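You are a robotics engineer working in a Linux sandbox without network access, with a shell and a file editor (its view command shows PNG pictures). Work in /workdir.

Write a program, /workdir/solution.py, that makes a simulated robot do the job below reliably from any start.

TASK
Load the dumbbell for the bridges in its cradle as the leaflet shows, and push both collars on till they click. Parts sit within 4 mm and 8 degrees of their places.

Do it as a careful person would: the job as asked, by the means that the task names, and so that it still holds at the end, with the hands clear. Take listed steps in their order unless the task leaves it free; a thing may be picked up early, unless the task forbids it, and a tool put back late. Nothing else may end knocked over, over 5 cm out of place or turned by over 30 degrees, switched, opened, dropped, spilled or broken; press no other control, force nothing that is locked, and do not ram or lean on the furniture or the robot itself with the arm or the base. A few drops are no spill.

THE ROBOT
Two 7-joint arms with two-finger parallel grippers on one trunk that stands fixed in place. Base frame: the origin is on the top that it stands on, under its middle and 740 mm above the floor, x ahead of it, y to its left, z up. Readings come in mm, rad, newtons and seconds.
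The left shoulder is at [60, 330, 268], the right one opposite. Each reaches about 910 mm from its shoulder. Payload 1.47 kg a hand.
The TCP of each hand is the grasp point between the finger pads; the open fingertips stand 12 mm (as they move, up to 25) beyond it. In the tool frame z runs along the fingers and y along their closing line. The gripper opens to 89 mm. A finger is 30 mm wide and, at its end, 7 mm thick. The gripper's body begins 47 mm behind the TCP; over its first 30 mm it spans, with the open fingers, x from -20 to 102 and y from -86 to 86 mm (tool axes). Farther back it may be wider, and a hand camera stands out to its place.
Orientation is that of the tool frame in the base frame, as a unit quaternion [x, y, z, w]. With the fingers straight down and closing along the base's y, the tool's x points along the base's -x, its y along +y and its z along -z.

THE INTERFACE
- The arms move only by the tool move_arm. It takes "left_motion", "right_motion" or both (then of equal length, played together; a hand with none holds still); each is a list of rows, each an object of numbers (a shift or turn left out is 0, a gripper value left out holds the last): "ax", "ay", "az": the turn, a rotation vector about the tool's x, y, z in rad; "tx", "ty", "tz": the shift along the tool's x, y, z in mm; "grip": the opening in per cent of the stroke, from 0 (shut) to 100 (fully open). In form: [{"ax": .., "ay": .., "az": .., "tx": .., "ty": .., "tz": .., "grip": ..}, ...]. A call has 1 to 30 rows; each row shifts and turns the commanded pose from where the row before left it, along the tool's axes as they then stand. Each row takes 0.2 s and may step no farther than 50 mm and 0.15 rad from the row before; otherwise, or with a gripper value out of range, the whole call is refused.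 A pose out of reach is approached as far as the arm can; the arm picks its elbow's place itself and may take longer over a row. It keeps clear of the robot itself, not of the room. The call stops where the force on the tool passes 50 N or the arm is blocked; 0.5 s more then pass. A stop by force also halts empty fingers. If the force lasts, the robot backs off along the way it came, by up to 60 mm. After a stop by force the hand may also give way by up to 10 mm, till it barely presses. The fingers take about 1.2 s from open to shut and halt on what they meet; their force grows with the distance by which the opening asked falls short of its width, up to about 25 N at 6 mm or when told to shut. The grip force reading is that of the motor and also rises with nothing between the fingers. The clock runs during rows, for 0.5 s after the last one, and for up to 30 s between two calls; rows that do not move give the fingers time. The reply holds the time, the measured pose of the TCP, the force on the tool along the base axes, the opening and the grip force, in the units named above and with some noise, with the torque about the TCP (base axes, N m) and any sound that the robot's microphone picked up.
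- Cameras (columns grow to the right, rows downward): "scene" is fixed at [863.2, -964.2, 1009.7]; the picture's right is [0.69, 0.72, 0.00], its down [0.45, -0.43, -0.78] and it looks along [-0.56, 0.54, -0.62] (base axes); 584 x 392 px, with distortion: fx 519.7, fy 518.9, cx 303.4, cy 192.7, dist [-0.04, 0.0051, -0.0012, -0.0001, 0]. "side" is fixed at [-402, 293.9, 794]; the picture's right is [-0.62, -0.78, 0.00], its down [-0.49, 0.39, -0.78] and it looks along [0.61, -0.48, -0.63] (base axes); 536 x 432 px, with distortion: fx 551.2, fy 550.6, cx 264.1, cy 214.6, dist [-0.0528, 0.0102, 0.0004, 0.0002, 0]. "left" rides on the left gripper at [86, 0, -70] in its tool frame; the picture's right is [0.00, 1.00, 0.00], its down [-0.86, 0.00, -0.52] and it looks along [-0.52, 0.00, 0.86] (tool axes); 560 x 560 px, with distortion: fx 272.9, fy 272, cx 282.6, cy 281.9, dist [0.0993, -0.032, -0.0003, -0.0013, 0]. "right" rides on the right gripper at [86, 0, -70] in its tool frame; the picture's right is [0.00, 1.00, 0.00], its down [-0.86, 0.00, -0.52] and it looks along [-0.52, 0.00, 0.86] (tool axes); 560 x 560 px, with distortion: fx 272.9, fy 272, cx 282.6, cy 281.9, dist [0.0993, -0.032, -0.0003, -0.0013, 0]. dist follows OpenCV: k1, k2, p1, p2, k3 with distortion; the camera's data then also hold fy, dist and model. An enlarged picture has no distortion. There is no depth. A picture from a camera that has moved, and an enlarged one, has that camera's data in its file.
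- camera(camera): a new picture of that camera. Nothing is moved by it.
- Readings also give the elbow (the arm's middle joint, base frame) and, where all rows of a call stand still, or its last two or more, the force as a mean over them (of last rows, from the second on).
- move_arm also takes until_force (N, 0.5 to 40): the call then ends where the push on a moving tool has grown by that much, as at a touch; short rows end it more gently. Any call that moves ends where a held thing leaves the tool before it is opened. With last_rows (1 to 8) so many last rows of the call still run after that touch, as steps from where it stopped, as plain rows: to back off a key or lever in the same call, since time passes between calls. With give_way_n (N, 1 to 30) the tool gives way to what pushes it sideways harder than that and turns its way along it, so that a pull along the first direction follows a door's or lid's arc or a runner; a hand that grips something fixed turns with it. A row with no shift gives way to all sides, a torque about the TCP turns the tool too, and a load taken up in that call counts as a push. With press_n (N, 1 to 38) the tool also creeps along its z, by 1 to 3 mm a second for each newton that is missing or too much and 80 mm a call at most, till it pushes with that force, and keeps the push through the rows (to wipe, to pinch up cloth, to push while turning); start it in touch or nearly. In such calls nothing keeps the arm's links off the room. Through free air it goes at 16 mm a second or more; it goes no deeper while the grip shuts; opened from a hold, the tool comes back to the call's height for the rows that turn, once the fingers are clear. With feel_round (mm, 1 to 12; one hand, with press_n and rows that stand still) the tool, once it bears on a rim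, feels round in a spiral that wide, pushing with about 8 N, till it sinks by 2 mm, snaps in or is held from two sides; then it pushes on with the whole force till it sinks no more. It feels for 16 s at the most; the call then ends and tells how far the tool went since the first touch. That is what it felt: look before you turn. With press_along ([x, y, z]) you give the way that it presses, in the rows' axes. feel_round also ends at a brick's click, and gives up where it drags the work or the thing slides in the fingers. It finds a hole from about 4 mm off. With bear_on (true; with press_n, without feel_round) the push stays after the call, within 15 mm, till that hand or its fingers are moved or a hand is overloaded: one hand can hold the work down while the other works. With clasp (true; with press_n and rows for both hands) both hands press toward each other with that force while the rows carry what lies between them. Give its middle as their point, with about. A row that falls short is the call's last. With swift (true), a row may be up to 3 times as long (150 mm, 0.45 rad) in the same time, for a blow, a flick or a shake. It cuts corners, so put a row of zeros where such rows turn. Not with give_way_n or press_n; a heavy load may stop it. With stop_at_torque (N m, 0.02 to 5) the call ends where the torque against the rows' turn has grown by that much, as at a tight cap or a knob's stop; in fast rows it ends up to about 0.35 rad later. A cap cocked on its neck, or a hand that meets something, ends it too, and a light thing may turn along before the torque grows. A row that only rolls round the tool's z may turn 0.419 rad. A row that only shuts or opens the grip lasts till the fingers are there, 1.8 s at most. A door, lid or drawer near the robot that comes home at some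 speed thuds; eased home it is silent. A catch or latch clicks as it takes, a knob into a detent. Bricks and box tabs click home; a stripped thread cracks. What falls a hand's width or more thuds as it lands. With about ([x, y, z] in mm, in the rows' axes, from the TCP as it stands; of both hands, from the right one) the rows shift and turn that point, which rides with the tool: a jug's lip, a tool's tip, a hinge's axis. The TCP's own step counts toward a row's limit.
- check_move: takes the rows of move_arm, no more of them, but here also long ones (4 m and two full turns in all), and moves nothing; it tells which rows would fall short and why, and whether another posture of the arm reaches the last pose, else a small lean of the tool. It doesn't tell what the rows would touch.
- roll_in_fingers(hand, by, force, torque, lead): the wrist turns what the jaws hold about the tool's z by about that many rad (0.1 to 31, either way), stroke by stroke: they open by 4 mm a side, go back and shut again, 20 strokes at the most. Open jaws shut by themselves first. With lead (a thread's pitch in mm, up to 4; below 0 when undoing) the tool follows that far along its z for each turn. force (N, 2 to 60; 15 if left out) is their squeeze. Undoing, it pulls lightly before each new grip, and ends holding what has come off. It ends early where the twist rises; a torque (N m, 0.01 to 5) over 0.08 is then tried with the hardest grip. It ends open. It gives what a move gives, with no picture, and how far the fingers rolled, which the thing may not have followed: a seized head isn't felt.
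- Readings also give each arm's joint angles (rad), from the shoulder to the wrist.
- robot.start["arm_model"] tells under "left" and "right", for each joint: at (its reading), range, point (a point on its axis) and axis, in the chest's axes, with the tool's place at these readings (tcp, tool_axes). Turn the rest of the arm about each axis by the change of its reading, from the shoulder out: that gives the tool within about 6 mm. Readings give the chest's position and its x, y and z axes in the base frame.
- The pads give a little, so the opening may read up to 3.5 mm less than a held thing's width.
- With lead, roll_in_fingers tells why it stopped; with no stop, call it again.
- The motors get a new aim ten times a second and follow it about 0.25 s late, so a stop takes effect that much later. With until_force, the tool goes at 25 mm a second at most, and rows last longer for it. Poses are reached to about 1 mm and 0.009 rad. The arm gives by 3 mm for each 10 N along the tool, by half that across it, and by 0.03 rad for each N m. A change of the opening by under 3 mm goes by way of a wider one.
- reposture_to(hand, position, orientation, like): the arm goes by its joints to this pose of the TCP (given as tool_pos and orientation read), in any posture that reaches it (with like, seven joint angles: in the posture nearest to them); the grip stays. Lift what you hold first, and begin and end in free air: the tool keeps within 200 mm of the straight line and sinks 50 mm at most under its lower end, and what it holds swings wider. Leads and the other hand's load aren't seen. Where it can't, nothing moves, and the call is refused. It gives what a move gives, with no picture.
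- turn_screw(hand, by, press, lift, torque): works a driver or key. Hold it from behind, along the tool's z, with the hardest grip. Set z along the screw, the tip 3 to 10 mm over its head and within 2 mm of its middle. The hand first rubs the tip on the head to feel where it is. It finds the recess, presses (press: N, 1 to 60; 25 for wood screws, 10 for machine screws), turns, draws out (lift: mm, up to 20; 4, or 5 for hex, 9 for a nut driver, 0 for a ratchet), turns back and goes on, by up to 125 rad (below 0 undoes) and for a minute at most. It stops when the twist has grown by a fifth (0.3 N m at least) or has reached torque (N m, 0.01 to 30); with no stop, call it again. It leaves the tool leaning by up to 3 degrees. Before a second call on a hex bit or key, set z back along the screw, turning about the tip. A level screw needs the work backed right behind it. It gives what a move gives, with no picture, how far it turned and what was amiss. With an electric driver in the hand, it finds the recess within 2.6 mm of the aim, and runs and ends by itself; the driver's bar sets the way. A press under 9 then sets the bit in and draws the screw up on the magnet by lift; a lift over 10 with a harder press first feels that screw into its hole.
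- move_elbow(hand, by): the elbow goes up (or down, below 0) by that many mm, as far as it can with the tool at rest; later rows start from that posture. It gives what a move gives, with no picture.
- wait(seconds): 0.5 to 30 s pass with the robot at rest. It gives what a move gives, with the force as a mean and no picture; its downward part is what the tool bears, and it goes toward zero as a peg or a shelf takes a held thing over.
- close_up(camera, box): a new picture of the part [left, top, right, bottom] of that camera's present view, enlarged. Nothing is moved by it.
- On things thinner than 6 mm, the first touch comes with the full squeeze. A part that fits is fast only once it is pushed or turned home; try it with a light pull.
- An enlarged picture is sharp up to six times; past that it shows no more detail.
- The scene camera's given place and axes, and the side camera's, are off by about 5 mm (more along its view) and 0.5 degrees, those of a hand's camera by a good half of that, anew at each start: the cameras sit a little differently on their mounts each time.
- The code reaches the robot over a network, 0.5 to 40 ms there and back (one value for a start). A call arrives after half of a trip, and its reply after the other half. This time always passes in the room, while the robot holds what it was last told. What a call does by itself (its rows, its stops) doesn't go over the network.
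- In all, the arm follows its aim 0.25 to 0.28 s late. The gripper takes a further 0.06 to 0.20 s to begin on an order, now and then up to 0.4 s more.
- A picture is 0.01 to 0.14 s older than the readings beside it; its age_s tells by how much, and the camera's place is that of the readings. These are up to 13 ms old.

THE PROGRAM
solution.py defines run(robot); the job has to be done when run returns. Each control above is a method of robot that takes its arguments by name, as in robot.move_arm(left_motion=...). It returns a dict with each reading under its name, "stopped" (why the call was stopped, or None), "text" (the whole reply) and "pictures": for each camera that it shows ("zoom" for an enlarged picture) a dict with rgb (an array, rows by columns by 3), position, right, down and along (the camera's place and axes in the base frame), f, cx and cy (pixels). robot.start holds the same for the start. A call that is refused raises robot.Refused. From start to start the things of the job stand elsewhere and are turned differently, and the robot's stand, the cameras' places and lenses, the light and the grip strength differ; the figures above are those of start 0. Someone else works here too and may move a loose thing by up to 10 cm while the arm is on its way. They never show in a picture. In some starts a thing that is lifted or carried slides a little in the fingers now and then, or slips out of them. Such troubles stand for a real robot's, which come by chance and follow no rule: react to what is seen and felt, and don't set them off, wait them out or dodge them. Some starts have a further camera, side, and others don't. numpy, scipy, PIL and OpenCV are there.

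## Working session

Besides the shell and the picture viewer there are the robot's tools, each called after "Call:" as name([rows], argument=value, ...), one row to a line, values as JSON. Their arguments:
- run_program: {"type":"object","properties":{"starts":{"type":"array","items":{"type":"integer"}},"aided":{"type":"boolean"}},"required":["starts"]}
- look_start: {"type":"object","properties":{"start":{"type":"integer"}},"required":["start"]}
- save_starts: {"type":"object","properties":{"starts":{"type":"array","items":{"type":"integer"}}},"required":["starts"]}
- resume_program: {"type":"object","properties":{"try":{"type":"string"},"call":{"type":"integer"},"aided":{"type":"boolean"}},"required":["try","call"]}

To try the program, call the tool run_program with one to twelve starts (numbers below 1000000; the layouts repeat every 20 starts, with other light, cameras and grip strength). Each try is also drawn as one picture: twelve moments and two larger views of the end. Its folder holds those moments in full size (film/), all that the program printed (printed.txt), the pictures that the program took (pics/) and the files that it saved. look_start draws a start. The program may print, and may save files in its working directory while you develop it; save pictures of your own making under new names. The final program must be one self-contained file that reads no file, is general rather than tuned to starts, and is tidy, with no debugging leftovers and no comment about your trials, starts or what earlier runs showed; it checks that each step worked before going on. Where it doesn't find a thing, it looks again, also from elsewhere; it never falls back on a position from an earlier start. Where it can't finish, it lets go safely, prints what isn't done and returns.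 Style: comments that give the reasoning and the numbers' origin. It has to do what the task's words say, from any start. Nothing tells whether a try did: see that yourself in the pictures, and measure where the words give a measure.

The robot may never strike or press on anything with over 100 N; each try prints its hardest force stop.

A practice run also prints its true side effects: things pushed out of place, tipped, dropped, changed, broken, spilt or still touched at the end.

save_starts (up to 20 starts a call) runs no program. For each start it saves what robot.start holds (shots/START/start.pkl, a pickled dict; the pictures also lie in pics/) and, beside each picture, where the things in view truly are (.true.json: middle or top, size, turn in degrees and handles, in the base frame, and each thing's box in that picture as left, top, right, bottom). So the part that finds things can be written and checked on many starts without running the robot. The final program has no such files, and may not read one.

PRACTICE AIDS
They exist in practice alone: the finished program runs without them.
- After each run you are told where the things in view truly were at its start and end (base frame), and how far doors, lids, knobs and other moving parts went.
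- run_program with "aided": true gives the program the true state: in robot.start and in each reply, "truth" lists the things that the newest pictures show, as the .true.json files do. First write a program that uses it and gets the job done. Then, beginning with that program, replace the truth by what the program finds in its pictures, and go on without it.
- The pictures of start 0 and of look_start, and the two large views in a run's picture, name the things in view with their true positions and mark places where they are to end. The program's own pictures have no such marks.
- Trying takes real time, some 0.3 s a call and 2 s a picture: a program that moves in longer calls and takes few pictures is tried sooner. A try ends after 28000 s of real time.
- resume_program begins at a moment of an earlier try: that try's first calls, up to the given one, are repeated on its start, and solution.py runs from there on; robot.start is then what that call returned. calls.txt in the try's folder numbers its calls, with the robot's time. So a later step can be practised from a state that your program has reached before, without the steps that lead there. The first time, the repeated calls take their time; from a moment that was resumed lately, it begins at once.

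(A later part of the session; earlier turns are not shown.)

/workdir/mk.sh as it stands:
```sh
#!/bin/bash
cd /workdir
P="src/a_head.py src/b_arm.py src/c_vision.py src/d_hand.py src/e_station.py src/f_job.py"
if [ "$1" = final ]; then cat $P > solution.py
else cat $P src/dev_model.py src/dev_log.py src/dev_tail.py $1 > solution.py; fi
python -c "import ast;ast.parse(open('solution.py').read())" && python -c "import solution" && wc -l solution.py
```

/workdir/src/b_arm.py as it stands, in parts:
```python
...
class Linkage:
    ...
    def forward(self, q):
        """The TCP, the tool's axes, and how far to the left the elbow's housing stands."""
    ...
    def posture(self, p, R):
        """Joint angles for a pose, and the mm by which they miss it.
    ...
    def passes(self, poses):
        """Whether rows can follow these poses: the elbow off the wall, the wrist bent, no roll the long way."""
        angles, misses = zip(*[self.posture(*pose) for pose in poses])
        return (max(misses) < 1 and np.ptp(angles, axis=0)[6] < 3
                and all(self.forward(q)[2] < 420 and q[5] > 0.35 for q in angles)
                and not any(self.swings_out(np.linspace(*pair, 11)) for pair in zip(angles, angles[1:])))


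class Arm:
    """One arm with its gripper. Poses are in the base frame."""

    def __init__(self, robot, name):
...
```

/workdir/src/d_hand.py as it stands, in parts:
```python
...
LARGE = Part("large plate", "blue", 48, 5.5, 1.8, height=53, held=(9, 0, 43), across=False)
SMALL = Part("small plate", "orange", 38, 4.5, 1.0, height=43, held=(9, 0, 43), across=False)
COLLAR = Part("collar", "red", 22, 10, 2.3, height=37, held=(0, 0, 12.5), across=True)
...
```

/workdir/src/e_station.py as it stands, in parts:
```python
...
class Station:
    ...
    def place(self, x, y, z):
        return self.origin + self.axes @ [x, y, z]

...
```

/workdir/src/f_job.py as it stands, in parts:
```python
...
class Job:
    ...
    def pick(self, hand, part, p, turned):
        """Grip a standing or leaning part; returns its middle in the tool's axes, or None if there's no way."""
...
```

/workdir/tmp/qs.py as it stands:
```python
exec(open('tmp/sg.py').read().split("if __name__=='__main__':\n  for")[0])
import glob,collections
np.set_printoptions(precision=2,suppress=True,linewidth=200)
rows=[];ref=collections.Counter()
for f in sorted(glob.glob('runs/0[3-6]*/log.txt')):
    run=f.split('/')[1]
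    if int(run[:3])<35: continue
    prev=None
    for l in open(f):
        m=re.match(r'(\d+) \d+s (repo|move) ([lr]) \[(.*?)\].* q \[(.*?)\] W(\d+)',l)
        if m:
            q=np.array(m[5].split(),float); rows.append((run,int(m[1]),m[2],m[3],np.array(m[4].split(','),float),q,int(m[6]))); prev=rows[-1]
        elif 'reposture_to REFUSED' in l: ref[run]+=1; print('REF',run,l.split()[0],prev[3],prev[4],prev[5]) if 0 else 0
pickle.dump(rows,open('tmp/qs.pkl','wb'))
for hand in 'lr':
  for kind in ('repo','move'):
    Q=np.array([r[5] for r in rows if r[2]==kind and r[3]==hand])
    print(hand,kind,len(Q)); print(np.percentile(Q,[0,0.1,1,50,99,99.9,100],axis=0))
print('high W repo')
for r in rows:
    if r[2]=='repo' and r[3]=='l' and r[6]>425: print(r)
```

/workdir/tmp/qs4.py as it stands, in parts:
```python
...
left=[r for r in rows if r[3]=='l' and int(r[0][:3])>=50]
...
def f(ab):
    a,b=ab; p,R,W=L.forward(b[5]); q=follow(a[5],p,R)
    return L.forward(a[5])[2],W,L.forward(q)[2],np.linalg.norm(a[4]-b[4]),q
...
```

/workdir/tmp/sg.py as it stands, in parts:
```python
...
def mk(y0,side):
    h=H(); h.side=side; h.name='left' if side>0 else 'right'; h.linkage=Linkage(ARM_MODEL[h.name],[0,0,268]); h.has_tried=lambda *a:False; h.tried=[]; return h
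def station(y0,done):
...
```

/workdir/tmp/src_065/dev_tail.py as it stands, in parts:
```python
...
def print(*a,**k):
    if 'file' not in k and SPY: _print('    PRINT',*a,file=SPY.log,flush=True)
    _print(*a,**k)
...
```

```bash
cd /workdir && python tmp/qs.py >/dev/null; cat > tmp/qs6.py <<'E'
exec(open('tmp/qs4.py').read().split("if __name__=='__main__':\n    with")[0])
pairs=[(a,b) for a,b in zip(left,left[1:]) if a[0]==b[0] and b[2]=='move' and np.linalg.norm(a[4]-b[4])>10 and max(a[5][3],b[5][3])>2.95]
if __name__=='__main__':
    with mp.Pool(2) as P: out=P.map(f,pairs,chunksize=20)
    seen=set(); res=[]
    for (a,b),o in zip(pairs,out):
        q=o[4]
        if q[3]<a[5][3]: continue
        res.append((round(o[1]-o[2]),round(o[1]),a[0],b[1],q))
    res.sort(key=lambda r:-r[4][4])
    print(len(res))
    for r in res[:60]: print(r)
E
python tmp/qs6.py
```

```text
66
(27, 368, '066_start489', 413, array([-0.15, -0.79,  0.68,  3.05,  1.12,  1.05,  1.04]))
(31, 371, '065_start509', 64, array([ 0.25, -0.72,  1.23,  2.97,  1.03,  0.99,  1.36]))
(89, 430, '066_start488', 567, array([ 0.09, -1.2 ,  1.13,  3.01,  1.  ,  1.33,  0.76]))
(124, 483, '066_start488', 518, array([-0.19, -0.6 ,  0.52,  3.1 ,  0.99,  0.94,  0.71]))
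(27, 375, '062_start509', 58, array([ 0.33, -0.65,  1.16,  2.99,  0.98,  0.91,  1.42]))
(25, 370, '063_start509', 58, array([ 0.3 , -0.65,  1.17,  2.98,  0.98,  0.92,  1.41]))
(53, 386, '066_start480', 272, array([-0.02, -1.25,  0.93,  2.98,  0.88,  1.25,  0.12]))
(-23, 348, '053_start471', 551, array([-0.2 , -0.57,  0.36,  3.11,  0.86,  0.87,  0.74]))
(1, 352, '066_start482', 569, array([-0.23, -0.78,  0.41,  3.09,  0.85,  1.06,  0.92]))
(52, 420, '066_start480', 274, array([ 0.14, -0.93,  0.89,  3.06,  0.82,  0.88,  0.25]))
(0, 345, '066_start488', 516, array([-0.27, -0.77,  0.43,  3.07,  0.81,  1.14,  0.77]))
(18, 359, '053_start477', 623, array([-0.13, -0.6 ,  0.8 ,  3.02,  0.68,  0.79,  1.58]))
(5, 346, '066_start480', 481, array([-0.12, -0.59,  0.8 ,  3.02,  0.68,  0.78,  1.58]))
(1, 350, '053_start471', 548, array([-0.31, -0.73,  0.3 ,  3.06,  0.68,  1.07,  0.79]))
(16, 360, '066_start486', 537, array([-0.17, -0.72,  0.66,  3.08,  0.68,  0.87,  1.43]))
(36, 381, '066_start482', 542, array([-0.15, -0.7 ,  0.68,  3.12,  0.65,  0.77,  1.46]))
(23, 416, '066_start488', 568, array([ 0.48, -0.59,  0.74,  3.11,  0.63,  0.71,  1.1 ]))
(0, 381, '065_start509', 2, array([ 0.72, -0.44,  0.68,  3.03,  0.62,  0.71,  1.67]))
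(1, 345, '066_start480', 480, array([-0.12, -0.75,  0.7 ,  2.97,  0.61,  0.99,  1.59]))
(16, 361, '066_start486', 508, array([-0.19, -0.65,  0.66,  3.09,  0.61,  0.8 ,  1.45]))
(17, 362, '066_start488', 489, array([-0.15, -0.76,  0.67,  3.08,  0.61,  1.01,  1.49]))
(16, 361, '066_start489', 386, array([-0.19, -0.65,  0.66,  3.09,  0.61,  0.8 ,  1.45]))
(18, 362, '053_start462', 557, array([-0.19, -0.66,  0.66,  3.08,  0.6 ,  0.8 ,  1.44]))
(19, 364, '066_start485', 698, array([-0.19, -0.66,  0.66,  3.09,  0.6 ,  0.8 ,  1.45]))
(15, 360, '066_start481', 577, array([-0.19, -0.65,  0.66,  3.09,  0.6 ,  0.79,  1.44]))
(13, 357, '066_start482', 518, array([-0.19, -0.66,  0.66,  3.08,  0.6 ,  0.8 ,  1.45]))
(0, 345, '053_start477', 621, array([-0.12, -0.75,  0.7 ,  2.97,  0.6 ,  0.99,  1.59]))
(11, 355, '058_start505', 404, array([-0.19, -0.66,  0.66,  3.09,  0.6 ,  0.81,  1.45]))
(12, 357, '053_start461', 482, array([-0.19, -0.65,  0.66,  3.09,  0.6 ,  0.79,  1.44]))
(16, 362, '053_start469', 551, array([-0.19, -0.65,  0.65,  3.09,  0.6 ,  0.8 ,  1.44]))
(10, 355, '058_start509', 421, array([-0.2 , -0.63,  0.66,  3.09,  0.6 ,  0.79,  1.45]))
(10, 356, '058_start509', 395, array([-0.19, -0.65,  0.65,  3.09,  0.59,  0.8 ,  1.44]))
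(0, 339, '066_start486', 535, array([-0.2 , -0.87,  0.58,  3.02,  0.58,  1.09,  1.44]))
(0, 341, '066_start482', 541, array([-0.17, -0.89,  0.6 ,  3.07,  0.55,  1.  ,  1.47]))
(1, 340, '066_start489', 383, array([-0.2 , -0.82,  0.59,  3.03,  0.52,  1.01,  1.46]))
(1, 341, '066_start481', 576, array([-0.2 , -0.81,  0.59,  3.03,  0.52,  1.01,  1.45]))
(1, 356, '058_start509', 401, array([-0.14, -0.71,  0.57,  3.08,  0.52,  0.86,  1.48]))
(1, 340, '066_start486', 505, array([-0.2 , -0.82,  0.59,  3.03,  0.52,  1.02,  1.45]))
(1, 340, '058_start505', 400, array([-0.2 , -0.82,  0.59,  3.04,  0.52,  1.01,  1.45]))
(1, 339, '066_start485', 694, array([-0.21, -0.81,  0.59,  3.04,  0.52,  1.  ,  1.45]))
(0, 340, '066_start482', 517, array([-0.2 , -0.82,  0.59,  3.03,  0.52,  1.02,  1.45]))
(0, 340, '053_start461', 481, array([-0.21, -0.81,  0.58,  3.03,  0.52,  1.01,  1.45]))
(0, 340, '053_start469', 548, array([-0.21, -0.81,  0.58,  3.03,  0.52,  1.01,  1.45]))
(0, 341, '058_start509', 420, array([-0.21, -0.8 ,  0.58,  3.02,  0.52,  1.  ,  1.45]))
(0, 339, '053_start462', 553, array([-0.21, -0.81,  0.59,  3.02,  0.52,  1.02,  1.46]))
(1, 341, '066_start488', 488, array([-0.18, -0.87,  0.59,  3.01,  0.51,  1.19,  1.49]))
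(0, 340, '058_start509', 394, array([-0.21, -0.81,  0.58,  3.03,  0.51,  1.01,  1.45]))
(1, 356, '053_start474', 361, array([-0.13, -0.91,  0.5 ,  3.02,  0.44,  1.28, -0.04]))
(2, 347, '066_start488', 345, array([-0.25, -0.67,  0.56,  2.96,  0.44,  1.04, -0.1 ]))
(1, 347, '053_start471', 339, array([-0.25, -0.67,  0.56,  2.96,  0.44,  1.03, -0.1 ]))
(1, 346, '066_start484', 283, array([-0.25, -0.68,  0.56,  2.96,  0.43,  1.04, -0.1 ]))
(1, 346, '053_start464', 297, array([-0.24, -0.68,  0.56,  2.97,  0.43,  1.04, -0.1 ]))
(1, 347, '053_start474', 305, array([-0.24, -0.67,  0.55,  2.96,  0.43,  1.03, -0.1 ]))
(1, 346, '053_start468', 260, array([-0.25, -0.67,  0.55,  2.96,  0.42,  1.03, -0.11]))
(2, 355, '053_start474', 330, array([-0.21, -0.68,  0.51,  2.98,  0.42,  1.03, -0.08]))
(1, 350, '058_start504', 234, array([-0.23, -0.67,  0.54,  2.97,  0.41,  1.03, -0.09]))
(0, 354, '066_start488', 461, array([-0.26, -0.65,  0.44,  3.13,  0.4 ,  0.76,  1.35]))
(0, 354, '053_start464', 509, array([-0.26, -0.65,  0.44,  3.13,  0.4 ,  0.76,  1.35]))
(1, 354, '053_start468', 478, array([-0.26, -0.65,  0.44,  3.13,  0.39,  0.76,  1.35]))
(0, 354, '058_start504', 347, array([-0.26, -0.65,  0.44,  3.13,  0.39,  0.76,  1.34]))
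```

```bash
cd /workdir && cat > tmp/qs7.py <<'E'
exec(open('tmp/qs4.py').read().split("if __name__=='__main__':\n    with")[0])
pairs=[(a,b) for a,b in zip(left,left[1:]) if a[0]==b[0] and b[2]=='move' and np.linalg.norm(a[4]-b[4])>10 and max(a[5][3],b[5][3])>2.9]
def g(ab):
    o=f(ab); p,R,W=L.forward(ab[1][5]); q=L.posture(p,R)[0]
    return o,q,p
if __name__=='__main__':
    with mp.Pool(2) as P: out=P.map(g,pairs,chunksize=10)
    res=[]
    for (a,b),(o,q,p) in zip(pairs,out):
        if o[4][3]<a[5][3]: continue
        res.append((round(o[1]-o[2]),round(o[1]),a[0],b[1],q,p.round()))
    res.sort(key=lambda r:-r[4][4])
    print(len(res))
    for r in res[:42]: print(*r)
E
python tmp/qs7.py
```

```text
116
27 368 066_start489 413 [-0.16 -0.8   0.69  3.05  1.13  1.06  1.03] [239. 167.  87.]
124 483 066_start488 518 [-0.29 -0.63  0.64  3.1   1.04  0.99  0.67] [224. 214.  53.]
89 430 066_start488 567 [ 0.09 -1.2   1.12  3.01  0.99  1.33  0.76] [168. 174.  74.]
42 384 062_start509 57 [ 0.23 -0.99  1.13  2.93  0.99  1.27  1.32] [115. 131.  69.]
38 381 063_start509 57 [ 0.23 -0.95  1.12  2.93  0.97  1.25  1.35] [115. 132.  67.]
-23 348 053_start471 551 [-0.38 -0.61  0.57  3.1   0.96  0.95  0.67] [238. 246.  51.]
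23 416 066_start488 568 [ 0.21 -0.8   1.12  3.07  0.96  0.91  0.87] [167. 177.  34.]
31 371 065_start509 62 [ 0.25 -0.91  1.1   2.93  0.94  1.21  1.35] [117. 132.  67.]
52 420 066_start480 274 [ 0.05 -1.03  1.01  3.04  0.94  0.98  0.16] [233. 177.  84.]
1 391 053_start468 85 [ 0.04 -1.05  0.94  2.91  0.93  1.49  0.22] [131. 141. 106.]
1 391 058_start504 89 [ 0.04 -1.05  0.94  2.91  0.93  1.5   0.22] [128. 142. 106.]
1 391 066_start488 101 [ 0.04 -1.05  0.94  2.91  0.93  1.51  0.22] [126. 142. 106.]
0 386 053_start474 370 [ 0.04 -1.03  0.94  2.9   0.92  1.48  0.23] [131. 139. 106.]
0 386 066_start488 315 [ 0.04 -1.05  0.93  2.91  0.92  1.5   0.22] [130. 144. 106.]
0 391 053_start471 140 [ 0.04 -1.05  0.94  2.91  0.92  1.49  0.22] [132. 143. 106.]
0 399 053_start471 308 [ 0.05 -1.02  0.94  2.91  0.92  1.47  0.24] [129. 145. 101.]
0 391 058_start504 243 [ 0.04 -1.05  0.94  2.91  0.92  1.5   0.22] [129. 144. 106.]
1 385 058_start504 204 [ 0.04 -1.04  0.94  2.91  0.92  1.49  0.22] [129. 145. 104.]
0 388 066_start488 354 [ 0.05 -1.01  0.94  2.91  0.92  1.47  0.24] [129. 143. 102.]
1 391 053_start464 306 [ 0.04 -1.03  0.94  2.91  0.91  1.49  0.22] [127. 144. 105.]
0 399 053_start464 264 [ 0.04 -1.04  0.94  2.9   0.91  1.49  0.23] [130. 143. 107.]
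0 390 053_start464 118 [ 0.04 -1.03  0.92  2.91  0.91  1.48  0.23] [133. 143. 106.]
-1 398 053_start471 381 [ 0.04 -1.03  0.93  2.9   0.91  1.48  0.23] [131. 142. 105.]
3 404 051_start448 69 [ 0.04 -1.02  0.93  2.9   0.91  1.48  0.23] [131. 141. 106.]
1 383 066_start484 255 [ 0.04 -1.04  0.93  2.9   0.91  1.49  0.22] [132. 142. 107.]
1 389 053_start468 269 [ 0.04 -1.02  0.93  2.91  0.91  1.49  0.23] [129. 145. 105.]
-1 398 053_start468 230 [ 0.04 -1.03  0.93  2.9   0.91  1.49  0.22] [132. 143. 107.]
1 382 053_start474 273 [ 0.04 -1.01  0.93  2.9   0.91  1.48  0.23] [129. 143. 105.]
1 352 066_start482 569 [-0.31 -0.8   0.49  3.08  0.9   1.11  0.88] [243. 230.  87.]
-2 391 066_start484 116 [ 0.02 -1.07  0.92  2.9   0.9   1.53  0.21] [131. 145. 113.]
0 386 053_start474 117 [ 0.04 -1.    0.92  2.9   0.89  1.44  0.22] [141. 142. 106.]
53 386 066_start480 272 [-0.01 -1.24  0.92  2.99  0.87  1.24  0.13] [229. 177. 124.]
0 345 066_start488 516 [-0.32 -0.78  0.48  3.07  0.84  1.17  0.75] [229. 231.  88.]
0 403 066_start488 577 [ 0.09 -0.64  0.85  2.93  0.83  1.22  1.81] [130. 148.  73.]
1 363 066_start482 594 [-0.35 -0.41  0.66  2.95  0.82  0.94  0.49] [241. 213.  51.]
1 340 058_start504 371 [ 0.09 -0.64  0.85  2.92  0.82  1.23  1.8 ] [131. 147.  75.]
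1 339 053_start471 616 [ 0.09 -0.64  0.85  2.93  0.82  1.22  1.82] [127. 152.  72.]
0 382 053_start468 631 [ 0.08 -0.64  0.85  2.93  0.82  1.23  1.81] [130. 152.  73.]
1 372 053_start464 519 [ 0.1  -0.64  0.85  2.91  0.81  1.21  1.81] [134. 144.  76.]
1 373 058_start504 357 [ 0.08 -0.66  0.85  2.92  0.81  1.23  1.8 ] [133. 150.  76.]
1 338 066_start488 592 [ 0.09 -0.64  0.85  2.92  0.81  1.22  1.81] [131. 149.  74.]
0 381 053_start471 601 [ 0.09 -0.64  0.85  2.93  0.81  1.22  1.81] [129. 152.  72.]
```

```bash
cd /workdir && python - <<'E'
s=open('src/b_arm.py').read()
old='''        """Whether rows can follow these poses: the elbow off the wall, the wrist bent, no roll the long way."""
        angles, misses = zip(*[self.posture(*pose) for pose in poses])
        return (max(misses) < 1 and np.ptp(angles, axis=0)[6] < 3
                and all(self.forward(q)[2] < 420 and q[5] > 0.35 for q in angles)
'''
new='''        """Whether rows can follow these poses: the elbow off the wall, the wrist bent, no roll the long way.

        With the elbow folded to within 0.2 rad of its stop and the forearm twisted, the arm comes
        too near itself; the robot would then swing the elbow out of its own accord.
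        """
        angles, misses = zip(*[self.posture(*pose) for pose in poses])
        return (max(misses) < 1 and np.ptp(angles, axis=0)[6] < 3
                and all(self.forward(q)[2] < 420 and q[5] > 0.35 for q in angles)
                and not any(q[3] > self.high[3] - 0.2 and abs(q[4]) > 0.8 for q in angles)
'''
assert old in s
open('src/b_arm.py','w').write(s.replace(old,new))
E
cat > tmp/np.py <<'E'
exec(open('tmp/sg.py').read().split("if __name__=='__main__':\n  for")[0])
import multiprocessing as mp
np.set_printoptions(precision=2,suppress=True,linewidth=200)
class Done(Exception): pass
def stop(*a,**k): raise Done()
def case(a):
    y0,side,k,dx,dy=a
    part,x,y=((LARGE,123,186),(LARGE,123,232),(SMALL,121,278),(COLLAR,118.5,324))[k]
    st=station(y0,[(k+1,k),(k+1,k)]); h=mk(y0,side); job=Job.__new__(Job); job.station=st
    h.open_to=stop
    p=st.place(x+dx,side*(y+dy),part.height)
    try: job.pick(h,part,p,np.eye(3))
    except Done:
        g=h.tried[-1]; q=h.linkage.posture(*g)[0]
        return a,round(math.degrees(math.asin(g[1][0,2]))),q
    return a,'NONE',None
if __name__=='__main__':
    with mp.Pool(2) as P:
        for r in P.map(case,[(y0,1,k,dx,dy) for y0 in (0,-50,-100) for k in (2,3) for dx,dy in ((-8,-8),(-8,8),(8,-8),(8,8))]): print(*r)
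E
python tmp/np.py
```

```text
(0, 1, 2, -8, -8) -12 [-0.23 -0.73  0.59  2.98  0.48  1.07 -0.1 ]
(0, 1, 2, -8, 8) -12 [-0.26 -0.74  0.55  3.    0.44  1.07 -0.14]
(0, 1, 2, 8, -8) -12 [-0.26 -0.64  0.59  2.94  0.44  1.02 -0.09]
(0, 1, 2, 8, 8) -12 [-0.29 -0.65  0.55  2.95  0.41  1.02 -0.13]
(0, 1, 3, -8, -8) -6 [-0.3  -0.73  0.58  3.14  0.54  0.83  1.3 ]
(0, 1, 3, -8, 8) -6 [-0.34 -0.72  0.53  3.15  0.48  0.81  1.26]
(0, 1, 3, 8, -8) -6 [-0.34 -0.62  0.58  3.09  0.5   0.77  1.31]
(0, 1, 3, 8, 8) -6 [-0.38 -0.62  0.54  3.1   0.46  0.75  1.26]
(-50, 1, 2, -8, -8) -12 [-0.14 -0.66  0.69  2.93  0.56  1.05  0.04]
(-50, 1, 2, -8, 8) -12 [-0.17 -0.69  0.66  2.95  0.55  1.06 -0.01]
(-50, 1, 2, 8, -8) -12 [-0.17 -0.58  0.67  2.89  0.51  1.    0.05]
(-50, 1, 2, 8, 8) -12 [-0.2  -0.6   0.65  2.91  0.5   1.01  0.  ]
(-50, 1, 3, -8, -8) -6 [-0.18 -0.71  0.73  3.1   0.68  0.84  1.44]
(-50, 1, 3, -8, 8) -6 [-0.22 -0.72  0.69  3.12  0.65  0.84  1.39]
(-50, 1, 3, 8, -8) -6 [-0.22 -0.6   0.7   3.06  0.61  0.78  1.45]
(-50, 1, 3, 8, 8) -6 [-0.26 -0.62  0.67  3.07  0.58  0.78  1.4 ]
(-100, 1, 2, -8, -8) -12 [-0.05 -0.55  0.74  2.85  0.58  0.99  0.19]
(-100, 1, 2, -8, 8) -12 [-0.08 -0.59  0.73  2.87  0.58  1.01  0.14]
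(-100, 1, 2, 8, -8) -12 [-0.08 -0.47  0.72  2.81  0.52  0.95  0.2 ]
(-100, 1, 2, 8, 8) -12 [-0.11 -0.51  0.72  2.84  0.53  0.97  0.15]
(-100, 1, 3, -8, -8) -6 [-0.08 -0.61  0.8   3.03  0.71  0.79  1.61]
(-100, 1, 3, -8, 8) -6 [-0.11 -0.65  0.79  3.06  0.71  0.82  1.55]
(-100, 1, 3, 8, -8) -6 [-0.1  -0.52  0.75  2.99  0.62  0.74  1.63]
(-100, 1, 3, 8, 8) -6 [-0.14 -0.55  0.75  3.02  0.63  0.75  1.57]
```

```bash
cd /workdir && ./mk.sh final && awk 'length>120' solution.py | wc -l && cp solution.py tmp/final_067.py
```

```text
1306 solution.py
0
```

Call:
run_program(starts=[510,511,512,513,514,515,516,517,518,519])

```text
start 510: the program ran to its end; ended at 576 s after 365 calls; force stops 0; side effects: none; picture: runs/067_start510/film.png
truly, at the start (base frame, mm): dumbbell bar middle [256.0, -48.0, 20.0], turned -178.0 degrees; large weight plate middle [248.0, 136.0, 53.0], turned 180.0 degrees; large weight plate middle [248.0, 182.0, 53.0], turned 180.0 degrees; small weight plate middle [247.0, 228.0, 43.0], turned 180.0 degrees; large weight plate middle [247.0, -236.0, 53.0], turned 180.0 degrees; large weight plate middle [247.0, -282.0, 53.0], turned 180.0 degrees; small weight plate middle [243.0, -328.0, 43.0], turned 0.0 degrees; lock collar middle [243.0, 274.0, 37.0], turned 180.0 degrees; lock collar middle [243.0, -374.0, 37.0], turned 0.0 degrees; leaflet middle [419.0, -69.0, 133.0], turned -90.0 degrees; leaflet middle [671.0, -50.0, 133.0], turned 90.0 degrees
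truly, at the end (base frame, mm): dumbbell bar middle [124.0, -50.0, 62.0], turned -180.0 degrees; large weight plate middle [124.0, 21.0, 60.0], turned 180.0 degrees; large weight plate middle [124.0, 32.0, 60.0], turned 180.0 degrees; small weight plate middle [124.0, 42.0, 60.0], turned 180.0 degrees; large weight plate middle [124.0, -120.0, 60.0], turned -180.0 degrees; large weight plate middle [124.0, -131.0, 60.0], turned -180.0 degrees; small weight plate middle [124.0, -141.0, 61.0], turned -180.0 degrees; lock collar middle [124.0, 58.0, 62.0], turned 0.0 degrees; lock collar middle [124.0, -157.0, 62.0], turned -180.0 degrees; leaflet middle [419.0, -69.0, 133.0], turned -90.0 degrees
The dumbbell is loaded, and both collars clicked.

start 511: the program ran to its end; ended at 593 s after 378 calls; force stops 0; side effects: none; picture: runs/067_start511/film.png
truly, at the start (base frame, mm): dumbbell bar middle [234.0, 34.0, 20.0], turned -164.0 degrees; large weight plate middle [248.0, 186.0, 53.0], turned 180.0 degrees; large weight plate middle [248.0, 232.0, 53.0], turned -180.0 degrees; small weight plate middle [247.0, 278.0, 43.0], turned 180.0 degrees; large weight plate middle [248.0, -186.0, 53.0], turned 180.0 degrees; large weight plate middle [248.0, -232.0, 53.0], turned 180.0 degrees; small weight plate middle [243.0, -278.0, 43.0], turned 0.0 degrees; lock collar middle [243.0, 324.0, 37.0], turned 180.0 degrees; lock collar middle [243.0, -324.0, 37.0], turned 0.0 degrees; leaflet middle [416.0, 0.0, 133.0], turned -90.0 degrees; leaflet middle [671.0, 0.0, 133.0], turned 90.0 degrees
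truly, at the end (base frame, mm): dumbbell bar middle [124.0, 0.0, 62.0], turned 180.0 degrees; large weight plate middle [124.0, 70.0, 60.0], turned 180.0 degrees; large weight plate middle [124.0, 81.0, 60.0], turned 180.0 degrees; small weight plate middle [124.0, 91.0, 60.0], turned 180.0 degrees; large weight plate middle [124.0, -71.0, 60.0], turned 180.0 degrees; large weight plate middle [124.0, -82.0, 60.0], turned 180.0 degrees; small weight plate middle [124.0, -92.0, 61.0], turned 180.0 degrees; lock collar middle [124.0, 108.0, 62.0], turned 0.0 degrees; lock collar middle [124.0, -108.0, 62.0], turned 180.0 degrees; leaflet middle [416.0, 0.0, 133.0], turned -90.0 degrees
The dumbbell is loaded, and both collars clicked.

start 512: the program ran to its end; ended at 601 s after 398 calls; force stops 0; side effects: none; picture: runs/067_start512/film.png
truly, at the start (base frame, mm): dumbbell bar middle [264.0, -43.0, 20.0], turned 172.0 degrees; large weight plate middle [248.0, 136.0, 53.0], turned 180.0 degrees; large weight plate middle [248.0, 182.0, 53.0], turned -180.0 degrees; small weight plate middle [247.0, 228.0, 43.0], turned 180.0 degrees; large weight plate middle [248.0, -236.0, 53.0], turned 180.0 degrees; large weight plate middle [248.0, -282.0, 53.0], turned 180.0 degrees; small weight plate middle [243.0, -328.0, 43.0], turned 0.0 degrees; lock collar middle [243.0, 274.0, 37.0], turned 180.0 degrees; lock collar middle [243.0, -374.0, 37.0], turned 0.0 degrees; leaflet middle [416.0, -50.0, 133.0], turned -90.0 degrees
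truly, at the end (base frame, mm): dumbbell bar middle [124.0, -49.0, 62.0], turned 180.0 degrees; large weight plate middle [124.0, 21.0, 60.0], turned 180.0 degrees; large weight plate middle [124.0, 32.0, 60.0], turned 180.0 degrees; small weight plate middle [124.0, 42.0, 60.0], turned 180.0 degrees; large weight plate middle [124.0, -120.0, 60.0], turned 180.0 degrees; large weight plate middle [124.0, -131.0, 60.0], turned 180.0 degrees; small weight plate middle [124.0, -141.0, 61.0], turned 180.0 degrees; lock collar middle [124.0, 58.0, 62.0], turned 0.0 degrees; lock collar middle [124.0, -157.0, 62.0], turned 180.0 degrees; leaflet middle [416.0, -50.0, 133.0], turned -90.0 degrees
The dumbbell is loaded, and both collars clicked.

start 513: the program ran to its end; ended at 594 s after 382 calls; force stops 0; side effects: none; picture: runs/067_start513/film.png
truly, at the start (base frame, mm): dumbbell bar middle [227.0, -24.0, 20.0], turned -180.0 degrees; large weight plate middle [248.0, 136.0, 53.0], turned 180.0 degrees; large weight plate middle [248.0, 182.0, 53.0], turned -180.0 degrees; small weight plate middle [247.0, 228.0, 43.0], turned 180.0 degrees; large weight plate middle [248.0, -236.0, 53.0], turned 180.0 degrees; large weight plate middle [248.0, -282.0, 53.0], turned 180.0 degrees; small weight plate middle [243.0, -328.0, 43.0], turned 0.0 degrees; lock collar middle [243.0, 274.0, 37.0], turned 180.0 degrees; lock collar middle [243.0, -374.0, 37.0], turned 0.0 degrees; leaflet middle [414.0, -35.0, 133.0], turned -91.0 degrees
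truly, at the end (base frame, mm): dumbbell bar middle [124.0, -49.0, 62.0], turned 180.0 degrees; large weight plate middle [124.0, 21.0, 60.0], turned 180.0 degrees; large weight plate middle [124.0, 32.0, 60.0], turned 180.0 degrees; small weight plate middle [125.0, 42.0, 60.0], turned 180.0 degrees; large weight plate middle [124.0, -120.0, 60.0], turned 180.0 degrees; large weight plate middle [124.0, -131.0, 60.0], turned 180.0 degrees; small weight plate middle [124.0, -141.0, 61.0], turned 180.0 degrees; lock collar middle [125.0, 58.0, 62.0], turned 0.0 degrees; lock collar middle [124.0, -157.0, 62.0], turned 180.0 degrees; leaflet middle [414.0, -35.0, 133.0], turned -91.0 degrees
The dumbbell is loaded, and both collars clicked.

start 514: the program ran to its end; ended at 608 s after 390 calls; force stops 0; side effects: none; picture: runs/067_start514/film.png
truly, at the start (base frame, mm): dumbbell bar middle [248.0, -20.0, 20.0], turned -170.0 degrees; large weight plate middle [248.0, 186.0, 53.0], turned 180.0 degrees; large weight plate middle [248.0, 232.0, 53.0], turned 180.0 degrees; small weight plate middle [247.0, 278.0, 43.0], turned 180.0 degrees; large weight plate middle [248.0, -186.0, 53.0], turned 180.0 degrees; large weight plate middle [247.0, -232.0, 53.0], turned 180.0 degrees; small weight plate middle [243.0, -278.0, 43.0], turned 0.0 degrees; lock collar middle [243.0, 324.0, 37.0], turned 180.0 degrees; lock collar middle [243.0, -324.0, 37.0], turned 0.0 degrees; leaflet middle [412.0, -23.0, 133.0], turned -91.0 degrees; leaflet middle [671.0, 0.0, 133.0], turned 90.0 degrees
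truly, at the end (base frame, mm): dumbbell bar middle [124.0, 1.0, 62.0], turned -180.0 degrees; large weight plate middle [124.0, 72.0, 60.0], turned -180.0 degrees; large weight plate middle [124.0, 83.0, 60.0], turned -180.0 degrees; small weight plate middle [124.0, 93.0, 60.0], turned -180.0 degrees; large weight plate middle [124.0, -69.0, 60.0], turned -180.0 degrees; large weight plate middle [124.0, -80.0, 60.0], turned -180.0 degrees; small weight plate middle [124.0, -90.0, 61.0], turned -180.0 degrees; lock collar middle [124.0, 109.0, 62.0], turned 0.0 degrees; lock collar middle [124.0, -107.0, 62.0], turned -180.0 degrees; leaflet middle [412.0, -23.0, 133.0], turned -91.0 degrees
The dumbbell is loaded, and both collars clicked.

start 515: the program ran to its end; ended at 631 s after 419 calls; force stops 0; side effects: none; picture: runs/067_start515/film.png
truly, at the start (base frame, mm): dumbbell bar middle [223.0, -66.0, 20.0], turned -170.0 degrees; large weight plate middle [248.0, 136.0, 53.0], turned 180.0 degrees; large weight plate middle [248.0, 182.0, 53.0], turned -180.0 degrees; small weight plate middle [247.0, 228.0, 43.0], turned 180.0 degrees; large weight plate middle [248.0, -236.0, 53.0], turned 180.0 degrees; large weight plate middle [248.0, -282.0, 53.0], turned 180.0 degrees; small weight plate middle [243.0, -328.0, 43.0], turned 0.0 degrees; lock collar middle [243.0, 274.0, 37.0], turned 180.0 degrees; lock collar middle [243.0, -374.0, 37.0], turned 0.0 degrees; leaflet middle [413.0, -67.0, 133.0], turned -89.0 degrees; leaflet middle [671.0, -50.0, 133.0], turned 90.0 degrees
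truly, at the end (base frame, mm): dumbbell bar middle [124.0, -50.0, 62.0], turned 180.0 degrees; large weight plate middle [124.0, 21.0, 61.0], turned 180.0 degrees; large weight plate middle [124.0, 32.0, 60.0], turned 180.0 degrees; small weight plate middle [125.0, 42.0, 60.0], turned 180.0 degrees; large weight plate middle [124.0, -120.0, 60.0], turned -180.0 degrees; large weight plate middle [124.0, -131.0, 60.0], turned -180.0 degrees; small weight plate middle [124.0, -141.0, 61.0], turned 180.0 degrees; lock collar middle [125.0, 58.0, 62.0], turned 0.0 degrees; lock collar middle [124.0, -157.0, 62.0], turned 180.0 degrees; leaflet middle [413.0, -67.0, 133.0], turned -89.0 degrees
the left large plate at 70 mm: it slid down to the fingertips
The dumbbell is loaded, and both collars clicked.

start 516: the program ran to its end; ended at 584 s after 366 calls; force stops 0; side effects: none; picture: runs/067_start516/film.png
truly, at the start (base frame, mm): dumbbell bar middle [274.0, -26.0, 20.0], turned -180.0 degrees; large weight plate middle [248.0, 136.0, 53.0], turned 180.0 degrees; large weight plate middle [248.0, 182.0, 53.0], turned -180.0 degrees; small weight plate middle [247.0, 228.0, 43.0], turned 180.0 degrees; large weight plate middle [248.0, -236.0, 53.0], turned 180.0 degrees; large weight plate middle [248.0, -282.0, 53.0], turned 180.0 degrees; small weight plate middle [243.0, -328.0, 43.0], turned 0.0 degrees; lock collar middle [243.0, 274.0, 37.0], turned 180.0 degrees; lock collar middle [243.0, -374.0, 37.0], turned 0.0 degrees; leaflet middle [416.0, -50.0, 133.0], turned -90.0 degrees; leaflet middle [671.0, -50.0, 133.0], turned 90.0 degrees
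truly, at the end (base frame, mm): dumbbell bar middle [124.0, -50.0, 62.0], turned -180.0 degrees; large weight plate middle [124.0, 21.0, 60.0], turned 180.0 degrees; large weight plate middle [124.0, 32.0, 60.0], turned 180.0 degrees; small weight plate middle [124.0, 42.0, 60.0], turned 180.0 degrees; large weight plate middle [124.0, -120.0, 60.0], turned -180.0 degrees; large weight plate middle [124.0, -131.0, 60.0], turned -180.0 degrees; small weight plate middle [124.0, -141.0, 61.0], turned -180.0 degrees; lock collar middle [124.0, 58.0, 62.0], turned 0.0 degrees; lock collar middle [124.0, -157.0, 62.0], turned -180.0 degrees; leaflet middle [416.0, -50.0, 133.0], turned -90.0 degrees
The dumbbell is loaded, and both collars clicked.

start 517: the program ran to its end; ended at 682 s after 446 calls; force stops 0; side effects: none; picture: runs/067_start517/film.png
truly, at the start (base frame, mm): dumbbell bar middle [221.0, -67.0, 20.0], turned -161.0 degrees; large weight plate middle [248.0, 86.0, 53.0], turned 180.0 degrees; large weight plate middle [248.0, 132.0, 53.0], turned -180.0 degrees; small weight plate middle [247.0, 178.0, 43.0], turned 180.0 degrees; large weight plate middle [248.0, -286.0, 53.0], turned 180.0 degrees; large weight plate middle [248.0, -332.0, 53.0], turned 180.0 degrees; small weight plate middle [243.0, -378.0, 43.0], turned 0.0 degrees; lock collar middle [243.0, 224.0, 37.0], turned 180.0 degrees; lock collar middle [243.0, -424.0, 37.0], turned 0.0 degrees; leaflet middle [418.0, -86.0, 133.0], turned -91.0 degrees; leaflet middle [671.0, -100.0, 133.0], turned 90.0 degrees
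truly, at the end (base frame, mm): dumbbell bar middle [125.0, -99.0, 62.0], turned -180.0 degrees; large weight plate middle [124.0, -29.0, 60.0], turned -180.0 degrees; large weight plate middle [124.0, -18.0, 60.0], turned -180.0 degrees; small weight plate middle [124.0, -8.0, 61.0], turned 0.0 degrees; large weight plate middle [126.0, -170.0, 61.0], turned -179.0 degrees; large weight plate middle [126.0, -181.0, 61.0], turned -179.0 degrees; small weight plate middle [126.0, -191.0, 60.0], turned -179.0 degrees; lock collar middle [124.0, 8.0, 62.0], turned 0.0 degrees; lock collar middle [126.0, -207.0, 62.0], turned -180.0 degrees; leaflet middle [418.0, -86.0, 133.0], turned -91.0 degrees
the right large plate at 70 mm: it slid down to the fingertips
the left small plate at 91 mm: it slipped out of the fingers
The dumbbell is loaded, and both collars clicked.

start 518: the program ran to its end; ended at 647 s after 428 calls; force stops 0; side effects: none; picture: runs/067_start518/film.png
truly, at the start (base frame, mm): dumbbell bar middle [216.0, -37.0, 20.0], turned -177.0 degrees; large weight plate middle [248.0, 136.0, 53.0], turned 180.0 degrees; large weight plate middle [248.0, 182.0, 53.0], turned 180.0 degrees; small weight plate middle [247.0, 228.0, 43.0], turned 180.0 degrees; large weight plate middle [247.0, -236.0, 53.0], turned 180.0 degrees; large weight plate middle [247.0, -282.0, 53.0], turned 180.0 degrees; small weight plate middle [243.0, -328.0, 43.0], turned 0.0 degrees; lock collar middle [243.0, 274.0, 37.0], turned 180.0 degrees; lock collar middle [243.0, -374.0, 37.0], turned 0.0 degrees; leaflet middle [416.0, -50.0, 133.0], turned -90.0 degrees; leaflet middle [671.0, -50.0, 133.0], turned 90.0 degrees
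truly, at the end (base frame, mm): dumbbell bar middle [124.0, -48.0, 62.0], turned 0.0 degrees; large weight plate middle [124.0, 22.0, 60.0], turned -180.0 degrees; large weight plate middle [124.0, 33.0, 60.0], turned -180.0 degrees; small weight plate middle [124.0, 43.0, 60.0], turned -180.0 degrees; large weight plate middle [125.0, -119.0, 60.0], turned -180.0 degrees; large weight plate middle [125.0, -130.0, 60.0], turned -180.0 degrees; small weight plate middle [125.0, -140.0, 61.0], turned -180.0 degrees; lock collar middle [124.0, 59.0, 62.0], turned 0.0 degrees; lock collar middle [125.0, -156.0, 62.0], turned -180.0 degrees; leaflet middle [416.0, -50.0, 133.0], turned -90.0 degrees
the bar: it slipped out of the fingers
the bar: the fingers did not close on it
The dumbbell is loaded, and both collars clicked.

start 519: the program ran to its end; ended at 583 s after 381 calls; force stops 0; side effects: none; picture: runs/067_start519/film.png
truly, at the start (base frame, mm): dumbbell bar middle [215.0, -33.0, 20.0], turned 177.0 degrees; large weight plate middle [248.0, 136.0, 53.0], turned 180.0 degrees; large weight plate middle [248.0, 182.0, 53.0], turned 180.0 degrees; small weight plate middle [247.0, 228.0, 43.0], turned 180.0 degrees; large weight plate middle [247.0, -236.0, 53.0], turned 180.0 degrees; large weight plate middle [247.0, -282.0, 53.0], turned 180.0 degrees; small weight plate middle [243.0, -328.0, 43.0], turned 0.0 degrees; lock collar middle [243.0, 274.0, 37.0], turned 180.0 degrees; lock collar middle [243.0, -374.0, 37.0], turned 0.0 degrees; leaflet middle [416.0, -50.0, 133.0], turned -90.0 degrees
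truly, at the end (base frame, mm): dumbbell bar middle [124.0, -50.0, 62.0], turned -180.0 degrees; large weight plate middle [124.0, 21.0, 60.0], turned -180.0 degrees; large weight plate middle [124.0, 32.0, 60.0], turned -180.0 degrees; small weight plate middle [124.0, 42.0, 60.0], turned -180.0 degrees; large weight plate middle [124.0, -120.0, 60.0], turned -180.0 degrees; large weight plate middle [125.0, -131.0, 60.0], turned -180.0 degrees; small weight plate middle [124.0, -141.0, 61.0], turned -180.0 degrees; lock collar middle [124.0, 58.0, 62.0], turned 0.0 degrees; lock collar middle [125.0, -157.0, 62.0], turned -180.0 degrees; leaflet middle [416.0, -50.0, 133.0], turned -90.0 degrees
The dumbbell is loaded, and both collars clicked.
```

View /workdir/runs/067_start517/film.png

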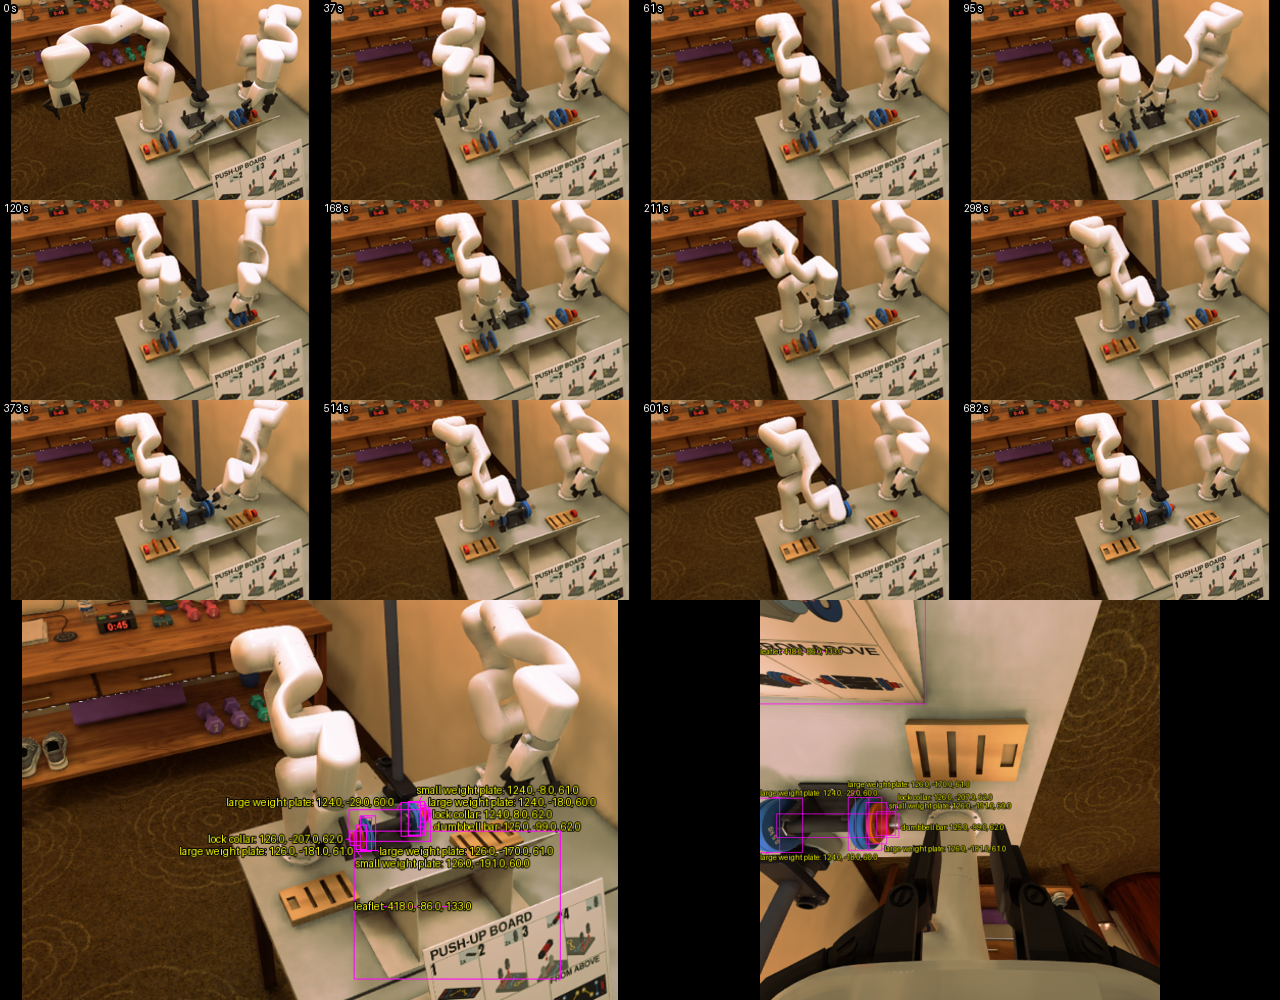

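```bash
cd /workdir && ls -d runs/* | awk -F'start' '{n=$2+0; if (n%20==3) print}'
```

```text
runs/005_start3
runs/009_start3
runs/011_start3
runs/012_start3
runs/013_start3
runs/030_start3
runs/031_start3
runs/032_start3
runs/033_start203
runs/057_start503
```

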